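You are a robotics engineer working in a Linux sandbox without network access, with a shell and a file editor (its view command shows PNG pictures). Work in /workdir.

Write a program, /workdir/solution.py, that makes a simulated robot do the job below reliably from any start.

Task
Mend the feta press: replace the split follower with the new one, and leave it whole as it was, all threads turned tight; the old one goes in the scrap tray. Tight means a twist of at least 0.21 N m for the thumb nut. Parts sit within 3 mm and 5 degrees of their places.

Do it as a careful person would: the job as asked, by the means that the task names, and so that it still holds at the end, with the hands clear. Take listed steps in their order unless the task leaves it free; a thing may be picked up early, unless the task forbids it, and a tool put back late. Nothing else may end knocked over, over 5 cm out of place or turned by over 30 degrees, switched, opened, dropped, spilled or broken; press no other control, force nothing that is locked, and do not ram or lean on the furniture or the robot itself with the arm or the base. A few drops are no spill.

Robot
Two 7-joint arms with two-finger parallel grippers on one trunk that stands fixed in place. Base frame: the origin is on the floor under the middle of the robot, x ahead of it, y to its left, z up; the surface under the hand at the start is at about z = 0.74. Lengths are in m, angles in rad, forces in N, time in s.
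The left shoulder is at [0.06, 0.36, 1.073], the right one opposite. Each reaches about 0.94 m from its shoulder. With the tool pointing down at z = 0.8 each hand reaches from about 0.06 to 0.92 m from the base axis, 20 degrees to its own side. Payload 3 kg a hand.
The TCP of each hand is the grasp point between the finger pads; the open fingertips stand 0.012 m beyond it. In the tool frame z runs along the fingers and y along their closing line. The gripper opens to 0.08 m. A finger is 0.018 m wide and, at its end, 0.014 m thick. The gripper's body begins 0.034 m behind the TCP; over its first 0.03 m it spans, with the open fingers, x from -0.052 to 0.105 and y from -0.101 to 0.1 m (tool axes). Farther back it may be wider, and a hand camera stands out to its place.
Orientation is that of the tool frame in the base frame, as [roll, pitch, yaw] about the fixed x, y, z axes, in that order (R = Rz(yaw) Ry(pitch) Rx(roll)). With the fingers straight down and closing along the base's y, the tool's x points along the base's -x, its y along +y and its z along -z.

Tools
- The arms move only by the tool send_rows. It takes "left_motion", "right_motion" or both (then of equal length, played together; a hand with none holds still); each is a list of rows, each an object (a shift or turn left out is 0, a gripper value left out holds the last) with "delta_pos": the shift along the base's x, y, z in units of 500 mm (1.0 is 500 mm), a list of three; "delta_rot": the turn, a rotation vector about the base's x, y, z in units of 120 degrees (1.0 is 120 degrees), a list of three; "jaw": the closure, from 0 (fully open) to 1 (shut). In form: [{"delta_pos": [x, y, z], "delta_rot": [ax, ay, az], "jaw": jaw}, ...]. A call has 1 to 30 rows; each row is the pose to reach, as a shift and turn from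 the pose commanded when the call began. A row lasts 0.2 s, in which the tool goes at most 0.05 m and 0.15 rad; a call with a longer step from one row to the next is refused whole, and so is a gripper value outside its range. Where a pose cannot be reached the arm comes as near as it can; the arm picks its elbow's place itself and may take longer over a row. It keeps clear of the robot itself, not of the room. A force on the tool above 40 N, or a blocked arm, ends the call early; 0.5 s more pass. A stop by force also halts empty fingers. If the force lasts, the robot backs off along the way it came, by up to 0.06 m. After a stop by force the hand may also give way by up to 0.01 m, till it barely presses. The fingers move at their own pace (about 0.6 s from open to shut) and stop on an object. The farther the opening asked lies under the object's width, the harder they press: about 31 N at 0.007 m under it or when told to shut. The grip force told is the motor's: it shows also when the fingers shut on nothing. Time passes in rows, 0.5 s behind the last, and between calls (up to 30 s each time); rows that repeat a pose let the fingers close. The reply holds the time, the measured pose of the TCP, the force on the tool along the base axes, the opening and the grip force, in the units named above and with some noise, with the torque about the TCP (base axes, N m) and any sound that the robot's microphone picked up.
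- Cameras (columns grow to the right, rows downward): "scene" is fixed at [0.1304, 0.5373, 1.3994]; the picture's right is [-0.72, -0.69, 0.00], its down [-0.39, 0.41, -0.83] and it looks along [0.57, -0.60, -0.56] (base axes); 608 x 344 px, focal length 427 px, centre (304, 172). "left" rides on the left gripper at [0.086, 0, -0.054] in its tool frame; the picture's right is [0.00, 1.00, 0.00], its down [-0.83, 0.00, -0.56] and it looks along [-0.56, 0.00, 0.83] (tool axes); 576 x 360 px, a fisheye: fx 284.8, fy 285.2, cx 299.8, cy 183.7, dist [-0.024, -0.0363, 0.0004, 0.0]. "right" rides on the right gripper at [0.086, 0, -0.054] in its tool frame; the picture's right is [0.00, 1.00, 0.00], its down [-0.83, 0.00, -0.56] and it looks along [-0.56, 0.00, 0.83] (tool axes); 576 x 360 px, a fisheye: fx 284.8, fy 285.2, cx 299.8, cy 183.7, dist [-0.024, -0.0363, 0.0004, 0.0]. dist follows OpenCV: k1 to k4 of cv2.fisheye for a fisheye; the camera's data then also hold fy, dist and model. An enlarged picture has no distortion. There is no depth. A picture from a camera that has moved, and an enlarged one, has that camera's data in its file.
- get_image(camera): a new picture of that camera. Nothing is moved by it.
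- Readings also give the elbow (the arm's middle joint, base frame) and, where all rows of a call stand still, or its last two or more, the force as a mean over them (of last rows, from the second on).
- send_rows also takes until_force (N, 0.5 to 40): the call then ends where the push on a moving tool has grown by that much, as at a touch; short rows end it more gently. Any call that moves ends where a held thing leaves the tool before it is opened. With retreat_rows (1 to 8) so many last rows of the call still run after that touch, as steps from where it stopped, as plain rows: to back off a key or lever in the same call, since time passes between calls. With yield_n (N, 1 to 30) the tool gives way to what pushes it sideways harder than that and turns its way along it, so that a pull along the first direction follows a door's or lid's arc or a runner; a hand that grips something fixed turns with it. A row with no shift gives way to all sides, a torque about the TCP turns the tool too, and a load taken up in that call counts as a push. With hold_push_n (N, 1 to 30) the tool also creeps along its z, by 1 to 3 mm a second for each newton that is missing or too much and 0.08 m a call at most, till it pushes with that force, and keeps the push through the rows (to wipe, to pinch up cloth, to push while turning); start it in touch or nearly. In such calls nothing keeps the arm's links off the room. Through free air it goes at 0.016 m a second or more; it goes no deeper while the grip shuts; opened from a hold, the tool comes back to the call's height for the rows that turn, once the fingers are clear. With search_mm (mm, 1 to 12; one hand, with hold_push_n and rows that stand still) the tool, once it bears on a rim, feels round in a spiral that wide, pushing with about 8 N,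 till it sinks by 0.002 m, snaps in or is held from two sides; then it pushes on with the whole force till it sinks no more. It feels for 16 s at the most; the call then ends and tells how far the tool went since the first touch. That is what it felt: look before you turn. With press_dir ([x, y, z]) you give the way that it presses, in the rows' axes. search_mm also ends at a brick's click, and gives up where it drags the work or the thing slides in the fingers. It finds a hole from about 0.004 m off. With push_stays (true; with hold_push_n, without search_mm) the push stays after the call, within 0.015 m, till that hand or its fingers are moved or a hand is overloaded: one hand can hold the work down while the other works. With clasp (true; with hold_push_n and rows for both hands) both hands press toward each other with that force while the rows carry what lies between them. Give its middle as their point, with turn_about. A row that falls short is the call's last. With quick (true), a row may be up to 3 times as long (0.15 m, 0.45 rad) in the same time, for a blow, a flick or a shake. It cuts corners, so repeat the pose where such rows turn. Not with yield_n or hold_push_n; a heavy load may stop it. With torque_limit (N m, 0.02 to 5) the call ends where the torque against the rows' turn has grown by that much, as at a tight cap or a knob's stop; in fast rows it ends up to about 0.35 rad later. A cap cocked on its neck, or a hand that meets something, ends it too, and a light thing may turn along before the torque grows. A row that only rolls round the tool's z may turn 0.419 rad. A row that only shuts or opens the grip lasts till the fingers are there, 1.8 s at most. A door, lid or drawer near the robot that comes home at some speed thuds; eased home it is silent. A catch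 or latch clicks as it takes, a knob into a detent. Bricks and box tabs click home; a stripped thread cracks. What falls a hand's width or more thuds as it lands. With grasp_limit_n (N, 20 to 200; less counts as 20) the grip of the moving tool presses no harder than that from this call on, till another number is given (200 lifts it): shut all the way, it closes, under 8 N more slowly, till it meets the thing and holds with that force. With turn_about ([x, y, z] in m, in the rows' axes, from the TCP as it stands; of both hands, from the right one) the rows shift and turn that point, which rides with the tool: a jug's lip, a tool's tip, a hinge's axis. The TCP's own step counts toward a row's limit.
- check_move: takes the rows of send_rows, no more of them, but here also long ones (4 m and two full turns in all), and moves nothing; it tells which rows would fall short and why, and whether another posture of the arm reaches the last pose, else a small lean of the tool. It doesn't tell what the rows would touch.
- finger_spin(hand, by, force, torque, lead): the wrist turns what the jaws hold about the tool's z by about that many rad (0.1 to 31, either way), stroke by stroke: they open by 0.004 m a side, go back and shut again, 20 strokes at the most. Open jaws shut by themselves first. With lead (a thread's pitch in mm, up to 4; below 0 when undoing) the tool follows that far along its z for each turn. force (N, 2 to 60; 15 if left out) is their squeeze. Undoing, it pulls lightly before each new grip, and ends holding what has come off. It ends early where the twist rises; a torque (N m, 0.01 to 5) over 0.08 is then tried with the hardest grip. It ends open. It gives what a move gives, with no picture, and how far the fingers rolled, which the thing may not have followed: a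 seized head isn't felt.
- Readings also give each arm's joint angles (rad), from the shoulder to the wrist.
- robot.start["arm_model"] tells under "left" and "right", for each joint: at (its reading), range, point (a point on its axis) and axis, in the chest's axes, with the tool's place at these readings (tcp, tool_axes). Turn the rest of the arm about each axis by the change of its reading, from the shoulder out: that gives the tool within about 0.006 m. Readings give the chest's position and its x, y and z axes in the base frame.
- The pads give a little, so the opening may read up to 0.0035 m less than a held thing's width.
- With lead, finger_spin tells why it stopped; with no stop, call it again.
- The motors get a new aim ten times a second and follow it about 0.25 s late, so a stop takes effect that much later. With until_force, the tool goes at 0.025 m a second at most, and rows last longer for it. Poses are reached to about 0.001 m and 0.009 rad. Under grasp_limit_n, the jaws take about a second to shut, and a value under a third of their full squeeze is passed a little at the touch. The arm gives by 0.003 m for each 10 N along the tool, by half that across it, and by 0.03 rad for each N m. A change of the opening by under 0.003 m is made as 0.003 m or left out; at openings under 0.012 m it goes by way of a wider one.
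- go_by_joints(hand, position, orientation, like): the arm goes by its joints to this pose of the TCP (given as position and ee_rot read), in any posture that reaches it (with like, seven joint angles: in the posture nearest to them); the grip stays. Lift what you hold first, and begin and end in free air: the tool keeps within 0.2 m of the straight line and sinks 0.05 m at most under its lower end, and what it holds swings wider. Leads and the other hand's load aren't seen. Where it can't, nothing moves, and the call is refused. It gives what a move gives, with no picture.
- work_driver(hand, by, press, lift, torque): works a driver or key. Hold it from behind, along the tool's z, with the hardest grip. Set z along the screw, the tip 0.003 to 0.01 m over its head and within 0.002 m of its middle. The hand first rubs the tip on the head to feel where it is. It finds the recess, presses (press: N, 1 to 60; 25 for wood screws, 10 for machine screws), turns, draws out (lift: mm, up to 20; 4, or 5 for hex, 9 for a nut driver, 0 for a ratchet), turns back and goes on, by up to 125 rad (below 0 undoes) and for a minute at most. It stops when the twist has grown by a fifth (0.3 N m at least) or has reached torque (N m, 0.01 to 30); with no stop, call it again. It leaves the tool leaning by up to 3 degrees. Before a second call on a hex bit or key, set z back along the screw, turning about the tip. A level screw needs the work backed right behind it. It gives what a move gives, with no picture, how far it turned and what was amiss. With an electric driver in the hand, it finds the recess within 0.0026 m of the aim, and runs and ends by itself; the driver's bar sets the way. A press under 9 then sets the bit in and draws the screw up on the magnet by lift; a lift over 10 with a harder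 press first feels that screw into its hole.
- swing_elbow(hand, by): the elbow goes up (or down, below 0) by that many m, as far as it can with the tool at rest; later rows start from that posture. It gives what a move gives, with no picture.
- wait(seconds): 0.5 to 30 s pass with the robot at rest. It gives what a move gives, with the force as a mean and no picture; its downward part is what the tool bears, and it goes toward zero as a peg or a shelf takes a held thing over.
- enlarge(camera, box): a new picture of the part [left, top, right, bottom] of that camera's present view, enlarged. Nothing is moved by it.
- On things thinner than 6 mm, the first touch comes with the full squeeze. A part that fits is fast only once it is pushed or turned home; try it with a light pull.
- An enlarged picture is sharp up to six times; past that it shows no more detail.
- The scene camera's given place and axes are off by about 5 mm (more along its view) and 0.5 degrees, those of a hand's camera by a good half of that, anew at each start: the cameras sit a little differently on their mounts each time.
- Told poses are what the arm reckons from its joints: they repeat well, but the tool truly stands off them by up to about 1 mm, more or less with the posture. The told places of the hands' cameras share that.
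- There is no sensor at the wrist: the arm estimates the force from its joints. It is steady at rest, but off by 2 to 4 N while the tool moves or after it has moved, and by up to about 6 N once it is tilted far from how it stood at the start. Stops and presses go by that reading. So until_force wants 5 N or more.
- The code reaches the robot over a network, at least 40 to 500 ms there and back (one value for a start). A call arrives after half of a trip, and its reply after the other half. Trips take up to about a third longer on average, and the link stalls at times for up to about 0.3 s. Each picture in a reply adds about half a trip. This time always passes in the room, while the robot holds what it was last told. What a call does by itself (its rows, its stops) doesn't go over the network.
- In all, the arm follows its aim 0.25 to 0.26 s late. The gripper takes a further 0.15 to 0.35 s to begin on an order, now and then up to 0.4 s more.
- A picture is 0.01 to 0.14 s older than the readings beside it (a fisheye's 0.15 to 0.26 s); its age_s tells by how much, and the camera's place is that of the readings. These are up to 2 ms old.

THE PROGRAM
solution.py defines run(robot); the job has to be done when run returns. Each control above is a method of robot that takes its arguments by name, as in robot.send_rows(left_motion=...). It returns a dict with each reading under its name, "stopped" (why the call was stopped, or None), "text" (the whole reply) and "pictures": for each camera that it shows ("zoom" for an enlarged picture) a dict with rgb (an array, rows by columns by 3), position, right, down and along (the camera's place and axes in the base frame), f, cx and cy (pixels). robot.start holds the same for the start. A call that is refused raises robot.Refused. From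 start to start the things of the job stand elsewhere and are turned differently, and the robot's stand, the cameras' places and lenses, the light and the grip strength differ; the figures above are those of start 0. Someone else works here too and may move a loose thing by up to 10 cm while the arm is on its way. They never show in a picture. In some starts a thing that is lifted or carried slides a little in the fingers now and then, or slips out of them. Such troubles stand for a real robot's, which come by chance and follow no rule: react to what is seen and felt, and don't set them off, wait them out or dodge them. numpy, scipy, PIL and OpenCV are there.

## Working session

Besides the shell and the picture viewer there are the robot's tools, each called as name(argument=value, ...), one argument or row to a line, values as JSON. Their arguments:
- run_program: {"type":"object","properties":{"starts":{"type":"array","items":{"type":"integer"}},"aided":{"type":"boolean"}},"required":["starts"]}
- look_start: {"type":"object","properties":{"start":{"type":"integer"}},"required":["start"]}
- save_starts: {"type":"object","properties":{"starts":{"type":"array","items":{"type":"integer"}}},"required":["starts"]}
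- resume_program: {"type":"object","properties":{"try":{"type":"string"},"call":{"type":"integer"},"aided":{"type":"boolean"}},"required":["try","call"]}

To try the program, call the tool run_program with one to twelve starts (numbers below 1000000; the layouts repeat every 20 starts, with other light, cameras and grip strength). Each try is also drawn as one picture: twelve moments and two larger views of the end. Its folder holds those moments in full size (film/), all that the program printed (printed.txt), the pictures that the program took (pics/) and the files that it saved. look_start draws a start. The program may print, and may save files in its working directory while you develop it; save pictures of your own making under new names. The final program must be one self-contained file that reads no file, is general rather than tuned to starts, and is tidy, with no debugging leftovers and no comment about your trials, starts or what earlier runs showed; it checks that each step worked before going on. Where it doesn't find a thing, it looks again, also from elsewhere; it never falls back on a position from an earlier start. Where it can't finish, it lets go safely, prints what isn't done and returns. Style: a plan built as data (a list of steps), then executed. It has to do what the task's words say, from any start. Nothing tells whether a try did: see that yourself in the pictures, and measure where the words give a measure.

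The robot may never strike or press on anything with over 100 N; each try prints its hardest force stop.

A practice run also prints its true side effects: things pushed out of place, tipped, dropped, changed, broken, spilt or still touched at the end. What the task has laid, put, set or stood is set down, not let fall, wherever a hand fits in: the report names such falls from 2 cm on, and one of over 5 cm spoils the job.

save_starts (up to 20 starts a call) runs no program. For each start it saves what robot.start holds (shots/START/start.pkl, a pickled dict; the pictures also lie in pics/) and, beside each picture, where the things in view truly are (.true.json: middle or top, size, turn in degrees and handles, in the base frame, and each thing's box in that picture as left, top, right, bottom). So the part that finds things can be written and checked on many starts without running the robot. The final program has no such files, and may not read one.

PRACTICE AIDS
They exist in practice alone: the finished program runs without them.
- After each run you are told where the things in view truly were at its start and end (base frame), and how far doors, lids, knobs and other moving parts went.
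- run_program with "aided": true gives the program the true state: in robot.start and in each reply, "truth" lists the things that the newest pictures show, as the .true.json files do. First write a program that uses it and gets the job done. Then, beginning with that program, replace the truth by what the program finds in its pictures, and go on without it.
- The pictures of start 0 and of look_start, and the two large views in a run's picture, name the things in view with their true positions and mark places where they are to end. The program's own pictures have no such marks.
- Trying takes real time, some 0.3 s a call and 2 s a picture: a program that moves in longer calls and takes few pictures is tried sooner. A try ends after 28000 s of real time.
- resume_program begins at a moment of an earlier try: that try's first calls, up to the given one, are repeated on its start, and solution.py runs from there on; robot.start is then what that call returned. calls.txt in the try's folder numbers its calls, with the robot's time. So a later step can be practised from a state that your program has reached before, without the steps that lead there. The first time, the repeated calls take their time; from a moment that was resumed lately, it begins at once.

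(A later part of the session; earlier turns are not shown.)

```bash
cd /workdir && cat src/g_job.py
```

```text
# ---------------------------------------------------------------- the work

PITCH = 1.25 * MM
STROKE = 5 * np.pi / 4
NUT_OPENING = NUT.width + 12 * MM
TIGHT = 0.21
TOUCH = 6
HOOP_PLAY = 1.1 * MM
YAWS = np.arange(-3.6, 1.05, 0.1)
LEANS = (-0.45, -0.2, 0.0, 0.25, 0.5, 0.8, 0.95, 1.1)
BAR_HOLDS = MM * np.array([0, -15, 15, -30, 30, -45, 45, -60, 60, -80, 80])
SETTING_LEANS = (-0.45, 0.8)
CALIBRATION_VIEWS = [(2.1, 0.025, 0), (0.7, 0.025, 0), (-0.7, 0.025, 0), (-2.1, 0.025, 0),
                     (-1.0, 0.08, 0.04), (1.0, 0.14, -0.04)]
LOOKOUTS = [(0, 0, 0), (0, 0, -1.6), (0, 0, 0.9), (0, 0, -3.0), (0, 1, 0), (0, -1, 0), (-1, 0, -1.6), (-1, 1, -1.6),
            (-1, -1, -1.6), (1, 0, 0), (1, 1, 0), (1, -1, 0), (0, 2, 0), (0, -2, 0), (-2, 0, -2.4)]
PROBES = [(0, 0), (-1, 0), (1, 0), (0, 1), (0, -1), (0, 0), (-2, 0), (2, 0),
          (1.4, 1.4), (-1.4, -1.4), (1.4, -1.4), (-1.4, 1.4)]


class Job:
    def __init__(self, robot):
        self.scene = Scene()
        self.arms = {hand: Arm(robot, hand) for hand in SIDES}
        self.arm = self.arms["left"]
        self.blocked_places, self.blocked_grips = [], []

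    # -------- getting about

    def cruise(self, arm):
        """The least height of the TCP at which the hand and its load pass over everything."""
        return self.scene.top + 0.02 + max(FINGERTIP, arm.held.kind.grip if arm.held else 0)

    def travel(self, arm, target, opening=None):
        """Go up, across and down to the target."""
        turning = np.linalg.norm(rotvec(target.R @ arm.aim.R.T)) > 0.1
        if turning or gap(arm.aim.p, target.p) > 0.015:
            if arm.aim.p[2] < self.cruise(arm) - MM:
                arm.rise(self.cruise(arm) - arm.aim.p[2])
            if target.p[2] < self.cruise(arm) - MM:
                arm.move(Pose(at_height(target.p, self.cruise(arm)), target.R), opening)
                opening = None
        arm.move(target, opening)

    def rest(self, arm):
        home = Pose(np.array([0.42, arm.side * 0.46, 1.05]), down())
        if arm.strained:
            arm.go(Pose(at_height(arm.aim.p, home.p[2]), arm.aim.R))
            arm.unwind(home)
        elif gap(arm.aim.p, home.p) > 0.01:
            self.travel(arm, home)

    def use(self, arm):
        """Make room for this arm."""
        for other in self.arms.values():
            if other is not arm:
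                self.rest(other)
        self.arm = arm
        return arm

    def nearest(self, *points):
        return min(self.arms.values(), key=lambda arm: max(arm.stretch(point) for point in points))

    # -------- choosing how to hold the hand

    @staticmethod
    def wide(thing):
        return thing.kind.width + 0.02

    def room(self, thing, tool, shut=False):
        """How far the hand, shut or open for this thing, stays from all others on its way down to this pose."""
        return self.scene.clearance(tool(hand_points(0.0 if shut else self.wide(thing))), thing)

    def merit(self, arm, thing, tool, shut=False):
        """How well the hand works at this pose: with room round it, its wrist in reach and not wound up."""
        room, yaw = self.room(thing, tool, shut), arm.side * heading(tool)
        strain = max(0.0, gap(tool(-0.2 * UP), arm.shoulder) - REACH) + (1.05 < yaw < 2.6)
        strain += tool(hand_points(0))[:, 2].min() < TABLE - 2 * MM
        return 50 * min(room, 0.002) + 10 * min(room, 0.005) + min(room, 0.02) - 0.003 * abs(yaw) - 10 * strain

    def grip_pose(self, thing, yaw, lean=0.0, ledge=0.0, along=0.0):
        """The tool's pose, near this yaw, for holding the thing with the fingertips over the ground and a ledge on it.

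        Long things are taken across, the bar so far along from its middle; a nut or spacer that lies on its side
        may also be taken by its ends.
        """
        lengthwise = thing.pose.R[:, 1 if thing.kind is BAR else 2]
        if np.hypot(*lengthwise[:2]) > TOPPLED:
            period = np.pi / 2 if thing.kind in (NUT, SPACER) else np.pi
            yaw += wrap(np.arctan2(lengthwise[1], lengthwise[0]) - yaw, period)
        point = thing.pose([0, along, thing.kind.grip])
        lowest = self.scene.floor(point, thing) + FINGERTIP * np.cos(lean) + (9 * abs(np.sin(lean)) + 1.5) * MM
        return Pose(at_height(point, max(point[2], lowest + ledge)), down(yaw, lean))

    def best_grip(self, arm, thing):
        """The attitude to take the thing at: low, midway and along its axis, as far as there is room for that."""
        def merit(attitude):
            tool = self.grip_pose(thing, *attitude)
            askew = np.arccos(np.clip(-tool.R[:, 2] @ thing.pose.R[:, 2], -1, 1))
            failures = sum(gap(tool.p, failed.p) < 0.02 and tool.p[2] < failed.p[2] + 5 * MM
                           and np.linalg.norm(rotvec(tool.R @ failed.R.T)) < 0.3 for failed in self.blocked_grips)
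            return self.merit(arm, thing, tool) - 0.1 * askew - 0.1 * failures - 15 * attitude[2] - abs(attitude[3])

        yaws = np.unique([round(heading(self.grip_pose(thing, arm.side * yaw)), 4) for yaw in YAWS])
        leans, ledges = ([0.0], [0.0]) if thing.seated else (LEANS, [0.0, BOARD.height])
        holds = BAR_HOLDS if thing.kind is BAR and not thing.seated else [0.0]
        return max(grid(yaws, leans, ledges, holds), key=merit)

    @staticmethod
    def carrying(arm, place, yaw):
        """The tool's pose, near this yaw, that stands the held thing at the place, as upright as the hand can."""
        kind, (x, y, z) = arm.held.kind, arm.grip.R[:, 2]
        rotation = down(yaw)
        if abs(y) < 0.7 and (z > 0 or np.hypot(x, y) > (0.005 if kind is BAR else 0.025)):
            lean = np.clip(np.arctan2(x, -z), *SETTING_LEANS)
            rotation = rotation @ spin([-y, 0, 0]) @ spin([0, lean, 0])
        if kind is BAR:
            rotation = turn(wrap(place.yaw - Pose(place.p, rotation @ arm.grip.R).yaw, np.pi)) @ rotation
        return Pose(place.p + kind.shape.depth(rotation @ arm.grip.R) * UP - rotation @ arm.grip.p, rotation)

    def best_yaw(self, arm, place):
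        """The yaw at which to put the held thing at the place."""
        tools = [self.carrying(arm, place, yaw) for yaw in arm.side * YAWS]
        return heading(max(tools, key=lambda tool: self.merit(arm, arm.held, tool)))

    # -------- finding things

    def find(self, arm, thing):
        """Look for a thing that isn't where it was thought to be, from one place after another."""
        scene = self.scene
        if thing.seated:
            self.find(arm, scene.base)
            if scene.gauge(arm, thing, reach=0.025) or thing.name not in scene.parts:
                return
        behind = -0.03 if arm.held and arm.held.kind is FOLLOWER else 0.06
        last, reach = thing.pose, 0.18 if thing.tumbled else 0.13
        for ahead, aside, wound in LOOKOUTS:
            centre, yaw = last.p + 0.16 * np.array([ahead, aside, 0]), arm.side * wound
            lookout = arm.within_reach(at_height(centre - turn(yaw)[:, 0] * behind, self.cruise(arm) + 0.06))
            self.travel(arm, Pose(lookout, down(yaw)), None if arm.held else FULL_OPENING)
            if scene.seek(arm, thing, centre, reach, last.yaw) and (not thing.astray or self.verify(arm, thing)):
                thing.seated = False
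                return
            thing.pose = last
        thing.astray = True
        raise Trouble(f"the {thing.name} was not found")

    def verify(self, arm, thing):
        """Is the fallen thing at the same place when it is seen from nearer by?"""
        middle = thing.middle
        self.hover(arm, at_height(middle, self.scene.top), [-0.03, 0, 0.04], arm.yaw)
        return self.scene.identify(arm, thing, thing.pose) and gap(middle, thing.middle) < 0.01

    def stays(self, arm, thing):
        """Look at the thing: is it still where the hand is making for?"""
        before = thing.pose.p
        if not self.scene.gauge(arm, thing):
            self.find(arm, thing)
            return False
        return gap(before, thing.pose.p) < 4 * MM

    def hover(self, arm, point, offset, yaw):
        """Go to where the point lies at this offset in the tool's frame, as nearly as the arm reaches."""
        self.travel(arm, Pose(arm.within_reach(point - down(yaw) @ offset), down(yaw)))

    def sight(self, arm, thing, offset, yaw):
        """Measure a thing with its top at this offset from the tool, until it keeps its place."""
        for _ in range(5):
            self.hover(arm, thing.pose(thing.kind.height * UP), offset, yaw)
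            if self.stays(arm, thing):
                return thing.pose.p
        raise Trouble(f"the {thing.name} could not be measured")

    # -------- taking and setting down

    def approach(self, arm, thing):
        """Bring the open fingers round the thing, following it if it has been moved."""
        for count in range(6):
            if arm.stretch(thing.pose.p) > REACH + 0.02:
                raise Trouble(f"the {thing.name} is out of the {arm.hand} hand's reach")
            attitude = self.best_grip(arm, thing)
            tool = self.grip_pose(thing, *attitude)
            room, failures = self.room(thing, tool), sum(gap(tool.p, other.p) < 0.02 for other in self.blocked_grips)
            if thing.kind in (NUT, SPACER) and not thing.seated and (room < 0 or failures > 1) and count % 3 < 2:
                self.rake(arm, thing)
                continue
            over = tool.shifted((thing.kind.height - thing.kind.grip + 0.04) * UP)
            cramped = thing.astray or room < 3 * MM
            self.travel(arm, Pose(at_height(over.p, self.cruise(arm)), over.R) if cramped else over, self.wide(thing))
            stopped = cramped and arm.go(over, step=0.005, until_force=10)
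            if not stopped and not self.stays(arm, thing):
                continue
            if stopped or arm.go(self.grip_pose(thing, *attitude), step=0.005, until_force=8):
                self.blocked_grips.append(tool)
                arm.rise(0.03)
            elif self.stays(arm, thing):
                arm.settle(self.grip_pose(thing, *attitude), 0.6 * MM)
                return
            else:
                arm.rise(0.04)
        raise Trouble(f"the fingers did not get round the {thing.name}")

    def rake(self, arm, thing):
        """Draw a small thing that the fingers cannot get round toward open ground, under their shut tips."""
        middle, floor = thing.middle, self.scene.floor(thing.middle, thing)
        foot, top = at_height(middle, floor + 3 * MM), at_height(middle, 2 * middle[2] - floor)

        def openness(way):
            rooms = [self.scene.clearance(foot + [share * way], thing) for share in (0.4, 0.8, 1.2, 2.0)]
            return min(rooms) + 0.3 * rooms[-1]

        def merit(tool):
            return min(self.merit(arm, thing, pose, True) for pose in (tool, tool.shifted(way))) + 0.05 * tool.tilt

        way = max((turn(angle) @ [0.03, 0, 0] for angle in np.arange(16) * np.pi / 8), key=openness)
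        tool = max((Pose(top - down(yaw, lean) @ [-9 * MM * np.sign(lean), 0, FINGERTIP], down(yaw, lean))
                    for yaw, lean in grid(arm.side * YAWS, LEANS)), key=merit)
        self.travel(arm, Pose(at_height(tool.p, self.cruise(arm)), tool.R), 0.0)
        arm.go(tool.shifted(8 * MM * UP), step=0.005, until_force=10)
        if self.lower(arm, tool, beyond=8 * MM) < 6 * MM:
            arm.go(arm.aim.shifted(-1.5 * MM * UP))
            arm.go(arm.aim.shifted(way), step=3 * MM, until_force=15)
        arm.rise(0.03, step=0.01)
        thing.astray = True
        self.find(arm, thing)

    @staticmethod
    def grasp(arm, thing):
        """Shut the fingers on the thing; returns its pose in the tool."""
        arm.fingers(0, grasp_limit_n=200)
        kind, grip = thing.kind, arm.tool.inverse() * thing.pose
        by_its_ends = abs(grip.R[1, 2]) > 0.7
        if abs(arm.opening - (kind.height if by_its_ends else kind.width)) > 4 * MM:
            raise Trouble(f"the fingers missed the {thing.name}")
        return grip.shifted([0, -grip((kind.height / 2 if by_its_ends else kind.grip) * UP)[1], 0])

    def pick(self, arm, thing):
        """Take the thing and lift it clear."""
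        fitted = gap(thing.pose.p, self.scene.landing_of(thing).p) < 0.01
        if fitted and thing.kind is NUT:
            arm.grip = self.unscrew(arm, thing)
        else:
            self.approach(arm, thing)
            arm.grip = self.grasp(arm, thing)
        arm.held = thing
        thing.seated = thing.astray = thing.fell = False
        if fitted:
            arm.rise(max(0.0, self.entry(thing) + 0.008 - (arm.tool * arm.grip).p[2]), step=0.006)
        arm.rise(0.015, step=0.01)
        self.check_hold(arm)

    def check_hold(self, arm):
        if not self.scene.gauge_held(arm):
            arm.pause()
            raise Trouble(f"the {arm.held.name} is not in the hand as it should be")

    @staticmethod
    def lower(arm, target, step=2 * MM, force=TOUCH, beyond=3 * MM):
        """Lower the held thing until it bears; returns how far above the target that was."""
        arm.go(target.shifted(-beyond * UP), step=step, until_force=force)
        return arm.tool.p[2] - target.p[2]

    def release(self, arm):
        thing, arm.held = arm.held, None
        thing.pose, thing.astray = arm.tool * arm.grip, True
        arm.fingers(self.wide(thing) - 4 * MM)
        arm.rise(thing.kind.height - thing.kind.grip + 0.04, step=0.02)

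    def set_down(self, arm, place):
        thing, yaw = arm.held, self.best_yaw(arm, place)
        self.travel(arm, self.carrying(arm, place, yaw).shifted(0.03 * UP))
        self.scene.gauge_held(arm)
        target = self.carrying(arm, place, yaw)
        arm.go(target.shifted(8 * MM * UP), step=0.005, until_force=8)
        if not any(self.lower(arm, target) < 5 * MM for _ in range(2)):
            self.blocked_places.append(place.p)
            raise Trouble(f"something is in the way under the {thing.name}")
        self.release(arm)
        if thing.pose.tilt > TOPPLED or not self.scene.gauge(arm, thing):
            raise Trouble(f"the {thing.name} is not yet seen to stand upright")
        thing.astray = False

    def berth(self, arm):
        """A free place for the held thing on the table in front of the board."""
        thing, board = arm.held, self.scene.board.pose
        front = BOARD.shape.solids[0].half[0] + 0.04 + np.min(thing.kind.shape.solids[0].half)
        wish = np.clip(board.inverse()(self.scene.base.pose.p)[1] + thing.berth, -0.3, 0.34)
        outline = thing.kind.shape.outline(Pose(np.zeros(3)), -UP)[0]
        for nearer, aside in sorted(grid(np.arange(0, 0.11, 0.02), np.arange(-0.3, 0.31, 0.02)), key=np.linalg.norm):
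            place = board * Pose(np.array([-front - nearer, wish + aside, 0.0]))
            if (arm.stretch(place.p) < REACH - 0.02 and all(gap(place.p, p) > 0.05 for p in self.blocked_places)
                    and self.scene.clearance(place(outline), thing) > 0.03
< truncated lines 295-306 >
....p[0]) < 0.012:
                return arm
            self.set_down(arm, self.berth(arm))
        raise Trouble(f"the {thing.name} cannot be brought to its place")

    # -------- fitting parts

    def entry(self, thing):
        """The height at which the part's foot meets the hoop or the studs."""
        return self.scene.base.pose.p[2] + (self.scene.hoop.seat[2] + HOOP.height if thing.kind is FOLLOWER
                                            else BASE.height)

    def measure_base(self, arm, offsets, yaw):
        """Fix the press's pose by its two studs, each seen at its offset from the tool."""
        scene = self.scene
        left, right = [self.sight(arm, stud, offset, yaw) for stud, offset in zip(scene.studs.values(), offsets)]
        if abs(gap(left, right) - 2 * STUD_SPAN * MM) > 2.5 * MM:
            raise Trouble("the press was moved between the looks at its studs")
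        scene.put(scene.base, Pose(at_height((left + right) / 2, scene.base.pose.p[2]),
                                   turn(np.arctan2(right[0] - left[0], left[1] - right[1]))))

    def measure_seat(self, arm, thing, yaw):
        """Where the held part has to go, from a look at the hoop or the studs beside it."""
        scene, above = self.scene, self.cruise(arm) - self.entry(thing)
        if thing.kind is FOLLOWER:
            return Pose(self.sight(arm, scene.hoop, [0.05, 0, above], yaw))
        if thing.kind is BAR:
            self.measure_base(arm, [[0.03, np.sign(down(yaw)[0, 1]) * 0.045, above]] * 2, yaw)
            return scene.seat_of(thing)
        stud = min(scene.studs.values(), key=lambda stud: gap(stud.seat, thing.seat))
        tip = self.sight(arm, stud, [0, 0, thing.kind.grip + 0.022], yaw)
        return Pose(at_height(tip, scene.landing_of(thing).p[2]))

    def insert(self, arm, seat, yaw):
        """Lower the held part into its seat; where it lands on the rim, try a little to the side."""
        thing = arm.held
        depth = self.entry(thing) - seat.p[2]
        for probe in PROBES:
            self.check_hold(arm)
            target = self.carrying(arm, seat.shifted(turn(yaw) @ [*probe, 0] * 1.2 * MM), yaw)
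            over = target.shifted((depth + 3 * MM) * UP)
            if gap(arm.aim.p, over.p) > 5 * MM:
                arm.move(Pose(at_height(over.p, arm.aim.p[2]), over.R))
            arm.settle(over)
            arm.go(target.shifted(max(0, depth - 8 * MM) * UP), step=MM, until_force=TOUCH)
            left = arm.tool.p[2] - target.p[2]
            for force in (TOUCH, 10):
                if 2 * MM < left < depth - 2.5 * MM:
                    left = self.lower(arm, target, 3 * MM, force, 0.0 if thing.kind is SPACER else 3 * MM)
            if left <= 2 * MM:
                return
            arm.move(Pose(at_height(arm.aim.p, over.p[2]), arm.aim.R), step=0.006)
        raise Trouble(f"the {thing.name} does not go into its place")

    def misses(self, arm, follower, facing):
        """How far the follower and the hoop stand off the base's middle, seen from its front (1) or back (-1)."""
        scene = self.scene
        offsets = [[0.03, facing * side * STUD_SPAN * MM, 0.08] for side in SIDES.values()]
        self.measure_base(arm, offsets, scene.base.pose.yaw + np.pi * (facing < 0))
        if not (scene.gauge(arm, scene.hoop, reach=0.025) and scene.gauge(arm, follower, scene.hoop.pose)):
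            follower.seated, follower.astray = False, True
            raise Trouble(f"the {follower.name} is not seen in the hoop")
        return [at_height(part.pose.p - scene.base.pose.p, 0) for part in (follower, scene.hoop)]

    def nudge(self, arm, follower, miss, hoop_miss):
        """Slide the follower back by its miss, by way of the point at which it draws the hoop back by the hoop's."""
        self.approach(arm, follower)
        middle, grip = follower.pose.p - miss, self.grasp(arm, follower)
        centred = arm.tool.shifted(at_height(middle - (arm.tool * grip).p, 0))
        arm.go(centred, step=2 * MM, until_force=10)
        arm.settle(centred.shifted(-HOOP_PLAY * hoop_miss / max(MM, np.linalg.norm(hoop_miss))))
        arm.settle(centred)
        arm.fingers(self.wide(follower))
        arm.rise(0.04, step=0.02)

    # -------- turning nuts

    def ring(self, arm, nut, wound):
        """Stand the open fingers round the nut, the wrist wound so far from its middle; returns the nut's rise.

        Small misses are left alone, since the loose press would follow every correction.
        """
        for _ in range(4):
            if gap(arm.tool.p, nut.pose.p) > 5 * MM or arm.tool.p[2] > nut.pose.p[2] + 0.025:
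                self.approach(arm, nut)
            if arm.roll(arm.middle_yaw + wound - arm.yaw, opening=NUT_OPENING):
                raise Trouble(f"the hand was stopped while going round the {nut.name}")
            if self.stays(arm, nut):
                miss = nut.pose(NUT.grip * UP) - arm.tool.p
                if np.linalg.norm(miss) > 2.2 * MM:
                    arm.move(arm.aim.shifted(0.7 * miss))
                return nut.pose.p[2] - self.scene.seat_of(nut).p[2]
        raise Trouble(f"the {nut.name} does not keep its place")

    @staticmethod
    def stroke(arm, by, opening=None, **options):
        """Turn the nut, following the thread."""
        return arm.roll(by, by * PITCH / (2 * np.pi), opening, **options)

    @staticmethod
    def unclasp(arm):
        """Open the fingers round the nut, and shift the hand the way that the nut drew it."""
        drawn = arm.read("force")
        arm.fingers(NUT_OPENING)
        pull = at_height(drawn - arm.read("force"), 0)
        if np.linalg.norm(pull) > 3:
            arm.move(arm.aim.shifted(np.clip(pull, -8, 8) * 0.25 * MM))

    def unscrew(self, arm, nut):
        """Turn the nut past the end of its thread, till a light pull finds it free; returns its pose in the tool."""
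        spare = 0
        for _ in range(20):
            wound = -STROKE / 2 if spare > 0 else np.clip(-arm.middle_yaw, -1.0, 1.0)
            spare = 2 if self.ring(arm, nut, wound) < THREAD_LENGTH - 0.8 * MM else spare - 1
            grip = self.grasp(arm, nut)
            if spare < 0:
                gripped, slack = arm.aim, arm.steady("force")
                arm.rise(4 * MM, step=2 * MM)
                if slack - arm.steady("force") < 5:
                    return grip
                arm.move(gripped)
                spare = 1
            self.stroke(arm, STROKE / 2 - wound)
            self.unclasp(arm)
        raise Trouble(f"the {nut.name} does not come off its thread")

    def wring(self, arm):
        """Turn the nut on in small steps, till it bears twice the tight twist or its corners part the fingers.

        Much more twist would turn the loose press along. Returns the twist that the nut bore at the end.
        """
        slack = arm.steady("wrist_torque")
        arm.fingers(0, grasp_limit_n=200)
        narrowest, twists = arm.opening, [0.0]
        for count in range(40):
            self.stroke(arm, -0.08 if twists[-1] < 1.5 * TIGHT else -0.04)
            twists.append(arm.read("wrist_torque")[2] - slack)
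            narrowest = min(narrowest, arm.opening)
            if count and (np.mean(twists[-2:]) > 2 * TIGHT or arm.opening > narrowest + 0.45 * MM):
                break
        self.unclasp(arm)
        return np.mean(twists[-2:]) + (slack - arm.steady("wrist_torque")) / 2

    # -------- the steps of the plan

    def survey(self):
        scene = self.scene
        for spread, height in ((0.2, 1.1), (0.16, 1.2), (0.3, 1.05)):
            for arm in self.arms.values():
                self.travel(arm, Pose(np.array([0.45, arm.side * spread, height]), down()), FULL_OPENING)
            for arm in self.arms.values():
                if scene.board.pose is None:
                    scene.seek(arm, scene.board, np.array([0.62, 0, TABLE]), (0.14, 0.26), spread=0.25)
            if scene.board.pose is None:
                continue
            wanted = [(scene.base, "left right", (0.1, 0.25)), (scene.tray, "left right", (0.13, 0.35)),
                      (scene.parts["new follower"], "right left", (0.15, 0.35))]
            for thing, hands, reach in wanted:
                for hand in hands.split():
                    if thing.pose is None:
                        scene.seek(self.arms[hand], thing, scene.board.pose.p, reach, scene.board.pose.yaw)
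            if all(thing.pose is not None for thing, _, _ in wanted):
                return
        raise Trouble("the board, the press, the tray and the new follower were not all found")

    def calibrate(self, hand):
        """Find how the hand's camera sits on its mount, from views all round the nearer nut."""
        arm, nut = self.use(self.arms[hand]), self.scene.parts[f"{hand} nut"]
        self.sight(arm, nut, [0, 0, 0.04], 0.0)
        middle, crown = arm.middle_yaw, NUT.height * UP
        views, crowns = [], []
        for wound, height, aside in CALIBRATION_VIEWS:
            rotation = down(middle + wound)
            arm.move(Pose(nut.pose.p + crown - rotation @ [0, aside, height], rotation))
            seen = self.scene.measure(arm, nut, [Pose(nut.pose.p)], [0.01, 0.01, 0.01, 0, 0, 0], 0.015)
            if seen:
                views.append(seen[0])
                crowns.append(seen[1].pose.p + crown)
        if len(views) < len(CALIBRATION_VIEWS) - 1:
            raise Trouble(f"the {nut.name} was not seen from all sides")
        nut.pose = Pose(arm.calibrate(views, crowns, self.scene.seat_of(nut).p[2] + NUT.height) - crown)
        self.scene.gauge(arm, self.scene.base)

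    def take_off(self, name):
        thing = self.scene.parts[name]
        if thing.seated:
            arm = self.use(self.nearest(thing.pose.p))
            self.pick(arm, thing)
            self.set_down(arm, self.berth(arm))

    def scrap(self, name):
        thing, tray = self.scene.parts[name], self.scene.tray
        arm = self.fetch(thing, tray.pose.p)
        self.sight(arm, tray, [0.04, 0, self.cruise(arm) - tray.pose.p[2] - TRAY.height], 0.0)
        self.set_down(arm, Pose(at_height(tray.pose.p, self.scene.floor(tray.pose.p, thing))))
        if not self.scene.gauge(arm, tray) or gap(tray.pose.p, thing.pose.p) > 0.022:
            raise Trouble(f"the {name} is not in the tray")

    def put_on(self, name):
        scene, thing = self.scene, self.scene.parts[name]
        if thing.seated:
            return
        arm = self.fetch(thing, scene.seat_of(thing).p)
        yaw = self.best_yaw(arm, scene.seat_of(thing))
        self.insert(arm, self.measure_seat(arm, thing, yaw), yaw)
        self.release(arm)
        if not self.confirm_seat(arm, thing, thing.pose):
            raise Trouble(f"the {name} does not sit in its place")

    def confirm_seat(self, arm, thing, guess):
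        """Look whether the part sits in its place on the press, and note it."""
        thing.seated = True
        thing.seated = self.scene.gauge(arm, thing, guess) and self.scene.sits(thing)
        thing.astray = not thing.seated
        return thing.seated

    def centre(self, name):
        """See that the follower and the loose hoop stand midway between the studs, or bring them there.

        They are seen from two opposite sides, so that what is left of the camera's error cancels.
        """
        follower = self.scene.parts[name]
        self.put_on(name)
        arm = self.use(self.nearest(follower.pose.p))
        for allowed in (1.1, 1.3, 1.6, 2.0, 2.5):
            misses = np.mean([self.misses(arm, follower, facing) for facing in (-1, 1)], 0)
            if np.linalg.norm(misses, axis=1).max() < allowed * MM:
                return
            self.nudge(arm, follower, *misses)
        raise Trouble(f"the {name} does not stay in the middle of the base")

    def run_down(self, name, short):
        """Screw the nut on until it stands so far short of its seat, by its height and by the way it has come."""
        nut = self.scene.parts[name]
        self.put_on(name)
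        arm = self.use(self.nearest(nut.pose.p))
        for count in range(16):
            rise = self.ring(arm, nut, STROKE / 2)
            nut.summit = max(nut.summit, rise)
            if count == 5 and nut.summit - rise < 1.5 * MM:
                nut.seated = False
                break
            to_go = rise - (nut.summit - THREAD_LENGTH) / 2
            by = (to_go - short) / PITCH * 2 * np.pi
            stopped = by > 0 and self.stroke(arm, -min(by, STROKE), 0, grasp_limit_n=30, torque_limit=0.5)
            self.unclasp(arm)
            if by < STROKE or (stopped and to_go < 2.5 * MM):
                return arm.rise(0.04)
        raise Trouble(f"the {name} does not run down its thread")

    def tighten(self, name):
        """Wring the nut until it has twice borne well over the twist that counts as tight."""
        nut = self.scene.parts[name]
        arm, firm = self.use(self.nearest(nut.pose.p)), 0
        for count in range(12):
            self.ring(arm, nut, STROKE / 2 - 0.3 * (count % 3))
            firm += self.wring(arm) > 1.5 * TIGHT
            if firm == 2:
                return arm.rise(0.04)
        raise Trouble(f"the {name} does not get tight")

    def withdraw(self):
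        for arm in self.arms.values():
            self.rest(arm)

    # -------- when a step fails

    def recover(self):
        """Get the working hand clear and empty, and stand up whatever has fallen."""
        arm = self.arm
        arm.pause()
        if not arm.held:
            arm.go(arm.aim.shifted(max(0, self.cruise(arm) - arm.aim.p[2]) * UP), max(arm.opening, NUT_OPENING))
        if arm.strained:
            self.rest(arm)
        if arm.held:
            self.set_down(arm, self.berth(arm))
        for thing in self.scene.parts.values():
            if thing.astray:
                self.retrieve(thing)

    def retrieve(self, thing):
        """Find a part that is astray and set it aside, turning it toward upright as far as the hand can lean.

        It is left alone only if it proves to sit in its place and was set down there.
        """
        scene, last = self.scene, thing.pose
        arm, landing = self.use(self.nearest(last.p)), scene.landing_of(thing)
        if gap(last.p, landing.p) < 0.1:
            self.hover(arm, at_height(landing.p, scene.top), [0, 0, 0.04], 0.0)
            if self.confirm_seat(arm, thing, landing) and not thing.fell:
                return
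        if thing.pose is last:
            self.find(arm, thing)
            arm = self.use(self.nearest(thing.pose.p))
        self.pick(arm, thing)
        self.set_down(arm, self.berth(arm))

    def give_up(self):
        """Lower whatever the hand still holds until it bears, let go, and take the hands away."""
        arm = self.arm
        if arm.held:
            arm.go(Pose(at_height(arm.aim.p, TABLE), arm.aim.R), step=0.005, until_force=8)
            self.release(arm)
        self.withdraw()
```

```bash
cd /workdir && cat src/h_plan.py dev.py chaos.py build.sh
```

```text
# ---------------------------------------------------------------- the plan

ATTEMPTS = 4
RECOVERIES = 8
PLAN = [
    ("find the press, the tray and the new follower", Job.survey),
    ("check the right hand's camera", Job.calibrate, "right"),
    ("check the left hand's camera", Job.calibrate, "left"),
    ("unscrew the left thumb nut", Job.take_off, "left nut"),
    ("unscrew the right thumb nut", Job.take_off, "right nut"),
    ("take off the right spacer", Job.take_off, "right spacer"),
    ("take off the left spacer", Job.take_off, "left spacer"),
    ("take off the crossbar", Job.take_off, "crossbar"),
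    ("put the split follower in the scrap tray", Job.scrap, "split follower"),
    ("put the new follower in the hoop", Job.put_on, "new follower"),
    ("centre the follower and the hoop on the base", Job.centre, "new follower"),
    ("put the crossbar back", Job.put_on, "crossbar"),
    ("put the left spacer back", Job.put_on, "left spacer"),
    ("put the right spacer back", Job.put_on, "right spacer"),
    ("screw on the right thumb nut", Job.run_down, "right nut", 0.0),
    ("screw on the left thumb nut", Job.run_down, "left nut", 1.2 * MM),
    ("tighten the left thumb nut", Job.tighten, "left nut"),
    ("tighten the right thumb nut", Job.tighten, "right nut"),
    ("take the hands away", Job.withdraw),
]


def attempt(robot, action, *arguments):
    """Try one action; says what went wrong, if anything did."""
    try:
        action(*arguments)
        return True
    except (Trouble, robot.Refused) as trouble:
        print(f"Trouble: {trouble}")
        return False


def carry_out(robot, job, action, arguments):
    """Do one step of the plan, tidying up and trying again where it fails."""
    for _ in range(ATTEMPTS):
        if attempt(robot, action, job, *arguments):
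            return True
        if not any(attempt(robot, job.recover) for _ in range(RECOVERIES)):
            break
    return False


def run(robot):
    job = Job(robot)
    for index, (_, action, *arguments) in enumerate(PLAN):
        if not carry_out(robot, job, action, arguments):
            attempt(robot, job.give_up)
            print("Not done: " + "; ".join(step[0] for step in PLAN[index:]) + ".")
            return
    print("The press has its new follower and is tight again; the split one is in the scrap tray.")


# ================= development hooks
import pickle as _pk, time as _tm, traceback as _tb
_L=None; _N=[0]; _J=[None]; _TR=[None]
def _log(*a):
    global _L
    if _L is None: _L=open('log.txt','w')
    j=_J[0]; t=max(x.reply['time'] for x in j.arms.values()) if j else 0
    print('%6.1f'%t,*a,file=_L,flush=True)
def _r(v,k=1000,d=1): return np.round(np.asarray(v)*k,d).tolist()
def _draw(view,shape,pose,screens,name,text):
    im=view.picture['rgb'][:,:,::-1].copy()
    if pose is not None:
        for u in view.project(shape.outline(pose,view.eye,screens)[0]): cv2.circle(im,tuple(np.clip(u*16,-1e6,1e6).astype(int).tolist()),18,(0,0,255),-1,cv2.LINE_AA,4)
    cv2.putText(im,text,(4,im.shape[0]-8),0,0.8,(0,255,0),2); cv2.imwrite(name+'.jpg',im,[1,80])
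class _Rob:
    def __init__(s,r): s.r=r; s.start=r.start; s.Refused=r.Refused; s.n=0
    def __getattr__(s,k):
        def f(**kw):
            s.n+=1; o=getattr(s.r,k)(**kw)
            if o.get('truth'): _TR[0]=o['truth']
            h=[l for l in o['text'].split('\n') if 'heard' in l]
            if h: _log('   HEARD',h)
            return o
        return f
_init=Job.__init__
def _ji(s,robot): _init(s,_Rob(robot)); _J[0]=s
Job.__init__=_ji
_send=Arm.send
def _s(s,steps,opening=None,**kw):
    st=_send(s,steps,opening,**kw); t=s.tool
    _log('  #%d'%s.robot.n,s.hand[0],'n%d'%len(steps),'' if opening is None else 'o%.0f'%(opening*1000),_r(t.p),'y%.2f'%s.yaw,'e',_r(t.p-s.aim.p),'F',s.read('force').tolist(),'Tz',s.read('wrist_torque')[2],'w%.1f'%(s.opening*1000),'j7 %.2f'%s.read('joint angles')[6],('STOP '+st[:150]) if st else '')
    return st
Arm.send=_s
_ref=View.refine; _last=[]
def _rf(v,shape,pose,freedom,slack,screens=(),axes=np.eye(3)):
    f=_ref(v,shape,pose,freedom,slack,screens,axes); _last.append((v,shape,f,screens)); return f
View.refine=_rf
_lc=Arm.look_closely; _lk=Arm.look; _V=[None]
def _lc2(s,*a): _V[0]=_lc(s,*a); return _V[0]
def _lk2(s): _V[0]=_lk(s); _V.append(_V[0]); return _V[0]
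Arm.look_closely=_lc2; Arm.look=_lk2
_NAMES={'nut':'thumb nut','spacer':'nylon spacer','hoop':'cheese hoop','press':'press base','board':'press board'}
def _truth(thing,p):
    if not _TR[0]: return ''
    n=_NAMES.get(thing.name.split()[-1],thing.name); c=[t for t in _TR[0] if t['name']==n and 'centre' in t]
    if not c: return ''
    t=min(c,key=lambda t:gap(t['centre'],p)); return 'TRUE d%s tilt %s'%(_r(p-np.array(t['centre'])),t['tilt'])
def _dump(name,view,arm,thing,sc,**kw):
    _pk.dump(dict(pic=view.picture,mount=arm.mount,tool=(arm.tool.p,arm.tool.R),opening=arm.opening,thing=thing.name,truth=_TR[0],
        things={t.name:(t.pose.p,t.pose.R,t.seated) for t in [sc.board,sc.base,sc.tray,sc.hoop,*sc.studs.values(),*sc.parts.values()] if t.pose is not None},**kw),open(name+'.pkl','wb'))
_me=Scene.measure
def _m(s,arm,thing,guesses,*a,**k):
    _last.clear(); r=_me(s,arm,thing,guesses,*a,**k); _N[0]+=1; name='%03d_%s_%s'%(_N[0],arm.hand[0],thing.name.replace(' ','_'))
    if not _last:
        _log(' GAUGE',name,'nothing')
        if _V[0] is not None: _draw(_V[0],None,None,(),name+'_X','none')
        return r
    v,sh,f,scr=max(_last,key=lambda x:x[2].score())
    _log(' GAUGE',name,'OK' if r else 'FAIL','%.2f/%.2f w%.2f'%(f.support,f.all_round,v.warmth(sh,f.pose)),_r(f.pose.p),'d',_r(f.pose.p-guesses[0].p),'yaw %.1f tilt %.1f'%(np.degrees(f.pose.yaw),np.degrees(f.pose.tilt)),
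         ('grip %s'%_r(arm.tool.inverse()(f.pose.p))) if arm.held is thing else '',_truth(thing,f.pose(thing.kind.height/2*UP)))
    _draw(v,sh,f.pose,scr,name+('' if r else '_X'),'%.2f'%f.support)
    if f.support<0.6: _dump(name,v,arm,thing,s,guess=(guesses[0].p,guesses[0].R))
    return r
Scene.measure=_m
_se=Scene.seek
def _sk(s,arm,thing,centre,*a,**k):
    _N[0]+=1; name='%03d_%s_seek_%s'%(_N[0],arm.hand[0],thing.name.replace(' ','_')); t0=_tm.process_time()
    r=_se(s,arm,thing,centre,*a,**k); v=_V.pop()
    _log(' SEEK',name,r,_r(thing.pose.p) if r else '','cpu %.1f'%(_tm.process_time()-t0))
    _draw(v,s.shape_of(thing),thing.pose if r else None,(),name,str(r)); _dump(name,v,arm,thing,s,centre=centre)
    return r
Scene.seek=_sk
_ca=Arm.calibrate
def _c(s,*a): r=_ca(s,*a); _log(' MOUNT',s.hand,_r(s.mount),_r(r)); return r
Arm.calibrate=_c
_wr=Job.wring
def _w(s,arm):
    r=_wr(s,arm); g=arm.robot.get_image(camera=arm.hand).get('truth') if r else None
    _log(' WRING %.2f'%r,[(t['centre'],t['yaw']) for t in (g or []) if t['name'] in('thumb nut','press base')])
    if r: print('wring %.2f'%r)
    return r
Job.wring=_w
_sy=Arm.steady
def _y(s,n): r=_sy(s,n); _log('   steady',n,'%.2f'%r); return r
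Arm.steady=_y
_at=attempt
def attempt(robot,action,*a):
    _log('STEP',action.__name__,*a[1:])
    def act(*b):
        try: return action(*b)
        except Exception as e: _log('TROUBLE',repr(e)[:300], '' if isinstance(e,Trouble) else _tb.format_exc()); raise
    return _at(robot,act,*a)
_un=Arm.unwind
def _u(s,t): _un(s,t); _log(' UNWIND',_r(s.tool.p),s.read('joint angles').tolist())
Arm.unwind=_u
_mb=Job.measure_base
def _mb2(s,arm,*a):
    _mb(s,arm,*a); _log(' BASE',_r(s.scene.base.pose.p),'yaw %.1f'%np.degrees(s.scene.base.pose.yaw),_truth(s.scene.base,s.scene.base.pose.p))
Job.measure_base=_mb2
_nu=Job.nudge
def _nu2(s,arm,f,m,h):
    _log(' NUDGE',_r(m),_r(h)); print('nudge',_r(m[:2]),_r(h[:2])); _nu(s,arm,f,m,h)
Job.nudge=_nu2


# ================= staged random drops (aided runs only), to practise the recovery
_RNG=[None]; _DUE=[None]; _SEEN=set(); _STEP=[None]
_OFF={'nut':(.5,.005,.09),'spacer':(.35,.032,.12),'crossbar':(.45,.048,.13),'follower':(.45,.055,.22)}
_ON={'nut':(.12,.05,.36),'spacer':(.12,.05,.36),'crossbar':(.3,.05,.36),'follower':(.35,.05,.36)}
_pk0=Job.pick
def _pick(s,arm,thing):
    key=(_STEP[0],thing.name); _DUE[0]=None
    if _RNG[0] is not None and key not in _SEEN and _STEP[0] and thing.name in _STEP[0]:
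        _SEEN.add(key)
        odds,lo,hi=(_OFF if thing.seated else _ON)[thing.name.split()[-1]]
        if _RNG[0].random()<odds: _DUE[0]=_RNG[0].uniform(lo,hi)
    _pk0(s,arm,thing)
Job.pick=_pick
_send1=Arm.send
def _s2(s,steps,opening=None,**kw):
    if s.held and _DUE[0] is not None and steps:
        last=np.zeros(3)
        for i,(p,_) in enumerate(steps):
            d=np.linalg.norm(p-last)
            if d>=_DUE[0]:
                k=_DUE[0]/d; _DUE[0]=None; thing=s.held
                if kw.get('until_force'): break
                _send1(s,steps[:i]+[(last+k*(p-last),steps[i][1])],opening,**kw)
                _log('DROP',thing.name,_r(s.tool.p)); print('DROP',thing.name,_r(s.tool.p,d=0))
                s.held=None; _send1(s,[],s.opening+0.008); s.pause(); s.held=thing
                _send1(s,[],0.0)
                return _send1(s,[(q-(last+k*(p-last)),r-steps[i][1]) for q,r in steps[i:]])
            _DUE[0]-=d; last=p
    return _send1(s,steps,opening,**kw)
Arm.send=_s2
_co=carry_out
def carry_out(robot,job,action,arguments):
    _STEP[0]=(action.__name__,*arguments); return _co(robot,job,action,arguments)
_run=run
_fi=Job.find; _LOST=[0]
def _find(s,arm,thing):
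    if _LOST[0]>1: raise Trouble('given up')
    try: return _fi(s,arm,thing)
    except Trouble as e:
        _LOST[0]+='not found' in str(e); raise
Job.find=_find
def run(robot):
    if robot.start.get('truth'):
        _RNG[0]=np.random.default_rng(int(robot.start['pictures']['scene']['rgb'].sum()))
        if _RNG[0].random()<.15: _RNG[0]=None
    _run(robot)
cd /workdir; cat src/[a-h]_*.py > clean.py; if [ "$1" = clean ]; then cp clean.py solution.py; else cat clean.py dev.py > solution.py; fi; python3 -c "import solution" && python3 -m pyflakes clean.py 2>/dev/null; wc -l solution.py
```

```bash
cd /workdir && sh build.sh clean; sed -n 290,312p src/g_job.py; for s in 123 125 126 127 131 132; do echo == $s; grep "STEP\|TROUBLE\|DROP\|HEARD" runs/019_start$s/log.txt | tail -22; done
```

```text
1512 solution.py
        outline = thing.kind.shape.outline(Pose(np.zeros(3)), -UP)[0]
        for nearer, aside in sorted(grid(np.arange(0, 0.11, 0.02), np.arange(-0.3, 0.31, 0.02)), key=np.linalg.norm):
            place = board * Pose(np.array([-front - nearer, wish + aside, 0.0]))
            if (arm.stretch(place.p) < REACH - 0.02 and all(gap(place.p, p) > 0.05 for p in self.blocked_places)
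                    and self.scene.clearance(place(outline), thing) > 0.03
                    and self.room(thing, self.carrying(arm, place, self.best_yaw(arm, place))) > 0.012):
                return place
        raise Trouble(f"there is no free place for the {thing.name}")

    def fetch(self, thing, goal):
        """Get the thing squarely into a hand that reaches the goal, by way of the table if need be."""
        for _ in range(3):
            arm = self.nearest(thing.pose.p, goal)
            if max(arm.stretch(thing.pose.p), arm.stretch(goal)) > REACH:
                arm, thing.berth = self.nearest(thing.pose.p), 0.0
            self.pick(self.use(arm), thing)
            if arm.stretch(goal) <= REACH and arm.grip.tilt > np.pi - 0.15 and abs(arm.grip.p[0]) < 0.012:
                return arm
            self.set_down(arm, self.berth(arm))
        raise Trouble(f"the {thing.name} cannot be brought to its place")

    # -------- fitting parts

== 123
 242.8 STEP take_off right nut
 372.5 STEP take_off right spacer
 390.4 DROP right spacer [597.2, -42.7, 958.6]
 390.4    HEARD ['heard: thud']
 394.0 TROUBLE Trouble('the right spacer has slipped from the right hand') 
 394.0 STEP recover
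 437.8 TROUBLE Trouble('the right hand was stopped: the hand fell short of its aim') 
 437.8 STEP recover
 489.4 TROUBLE Trouble('the right hand was stopped: the hand fell short of its aim') 
 489.4 STEP recover
 542.0 TROUBLE Trouble('the right hand was stopped: the hand fell short of its aim') 
 542.0 STEP recover
 593.8 TROUBLE Trouble('the right hand was stopped: the hand fell short of its aim') 
 593.8 STEP recover
 647.2 TROUBLE Trouble('the right hand was stopped: the hand fell short of its aim') 
 647.2 STEP recover
 701.0 TROUBLE Trouble('the right hand was stopped: the hand fell short of its aim') 
 701.0 STEP recover
 753.7 TROUBLE Trouble('the right hand was stopped: the hand fell short of its aim') 
 753.7 STEP recover
 806.2 TROUBLE Trouble('the right hand was stopped: the hand fell short of its aim') 
 806.2 STEP give_up
== 125
 432.2 STEP take_off left spacer
 462.9 STEP take_off crossbar
 486.6 DROP crossbar [572.9, -38.9, 958.7]
 486.6    HEARD ['heard: thud']
 490.0 TROUBLE Trouble('the crossbar has slipped from the right hand') 
 490.0 STEP recover
 697.7 TROUBLE Trouble('the crossbar was not found') 
 697.7 STEP recover
 904.6 TROUBLE Trouble('the crossbar was not found') 
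 904.6 STEP recover
 921.0 TROUBLE Trouble('given up') 
 921.0 STEP recover
 924.5 TROUBLE Trouble('given up') 
 924.5 STEP recover
 928.0 TROUBLE Trouble('given up') 
 928.0 STEP recover
 931.5 TROUBLE Trouble('given up') 
 931.5 STEP recover
 935.0 TROUBLE Trouble('given up') 
 935.0 STEP recover
 938.4 TROUBLE Trouble('given up') 
 938.4 STEP give_up
== 126
  44.1 STEP calibrate left
  73.2 STEP take_off left nut
 207.6 DROP left nut [574.5, 176.0, 956.5]
 207.6    HEARD ['heard: thud']
 211.1 TROUBLE Trouble('the left nut has slipped from the left hand') 
 211.1 STEP recover
 421.7 TROUBLE Trouble('the left nut was not found') 
 421.7 STEP recover
 671.3 TROUBLE Trouble('the left nut was not found') 
 671.3 STEP recover
 688.4 TROUBLE Trouble('given up') 
 688.4 STEP recover
 691.9 TROUBLE Trouble('given up') 
 691.9 STEP recover
 695.5 TROUBLE Trouble('given up') 
 695.5 STEP recover
 699.0 TROUBLE Trouble('given up') 
 699.0 STEP recover
 702.5 TROUBLE Trouble('given up') 
 702.5 STEP recover
 706.1 TROUBLE Trouble('given up') 
 706.1 STEP give_up
== 127
 344.9 STEP take_off left nut
 344.9 STEP take_off right nut
 471.2 DROP right nut [599.5, -142.7, 957.4]
 471.2    HEARD ['heard: thud']
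 474.9 TROUBLE Trouble('the right nut has slipped from the right hand') 
 474.9 STEP recover
 560.4 TROUBLE Trouble('the right hand was stopped: the hand fell short of its aim') 
 560.4 STEP recover
 612.6 TROUBLE Trouble('the right hand was stopped: the hand fell short of its aim') 
 612.6 STEP recover
 665.7 TROUBLE Trouble('the right hand was stopped: the hand fell short of its aim') 
 665.7 STEP recover
 754.2 TROUBLE Trouble('the right hand was stopped: the hand fell short of its aim') 
 754.2 STEP recover
 803.4 TROUBLE Trouble('the right hand was stopped: the hand fell short of its aim') 
 803.4 STEP recover
1021.0 TROUBLE Trouble('the fingers did not get round the right nut') 
1021.0 STEP recover
1238.0 TROUBLE Trouble('the fingers did not get round the right nut') 
1238.0 STEP recover
1286.5 TROUBLE Trouble('the right hand was stopped: the hand fell short of its aim') 
1286.5 STEP give_up
== 131
  77.8 STEP take_off left nut
 212.4 STEP take_off right nut
 351.9 DROP right nut [543.4, -151.4, 956.6]
 351.9    HEARD ['heard: thud']
 355.9 TROUBLE Trouble('the right nut has slipped from the right hand') 
 355.9 STEP recover
 604.8 TROUBLE Trouble('the fingers did not get round the right nut') 
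 604.8 STEP recover
 656.5 TROUBLE Trouble('the right hand was stopped: the hand fell short of its aim') 
 656.5 STEP recover
 855.4 TROUBLE Trouble('the fingers did not get round the right nut') 
 855.4 STEP recover
1053.8 TROUBLE Trouble('the fingers did not get round the right nut') 
1053.8 STEP recover
1285.1 TROUBLE Trouble('the fingers did not get round the right nut') 
1285.1 STEP recover
1526.1 TROUBLE Trouble('the fingers did not get round the right nut') 
1526.1 STEP recover
1765.6 TROUBLE Trouble('the fingers did not get round the right nut') 
1765.6 STEP recover
2007.8 TROUBLE Trouble('the fingers did not get round the right nut') 
2007.8 STEP give_up
== 132
 217.1 STEP take_off right nut
 379.6 STEP take_off right spacer
 411.3 STEP take_off left spacer
 430.6 DROP left spacer [581.1, 240.1, 959.7]
 434.7 TROUBLE Trouble('the left spacer has slipped from the left hand') 
 434.7 STEP recover
 663.8 TROUBLE Trouble('the fingers did not get round the left spacer') 
 663.8 STEP recover
 786.9 TROUBLE Trouble('the fingers did not get round the left spacer') 
 786.9 STEP recover
 957.6 TROUBLE Trouble('the fingers did not get round the left spacer') 
 957.6 STEP recover
1129.1 TROUBLE Trouble('the fingers did not get round the left spacer') 
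1129.1 STEP recover
1302.5 TROUBLE Trouble('the fingers did not get round the left spacer') 
1302.5 STEP recover
1474.7 TROUBLE Trouble('the fingers did not get round the left spacer') 
1474.7 STEP recover
1643.8 TROUBLE Trouble('the fingers did not get round the left spacer') 
1643.8 STEP recover
1812.9 TROUBLE Trouble('the fingers did not get round the left spacer') 
1812.9 STEP give_up
```

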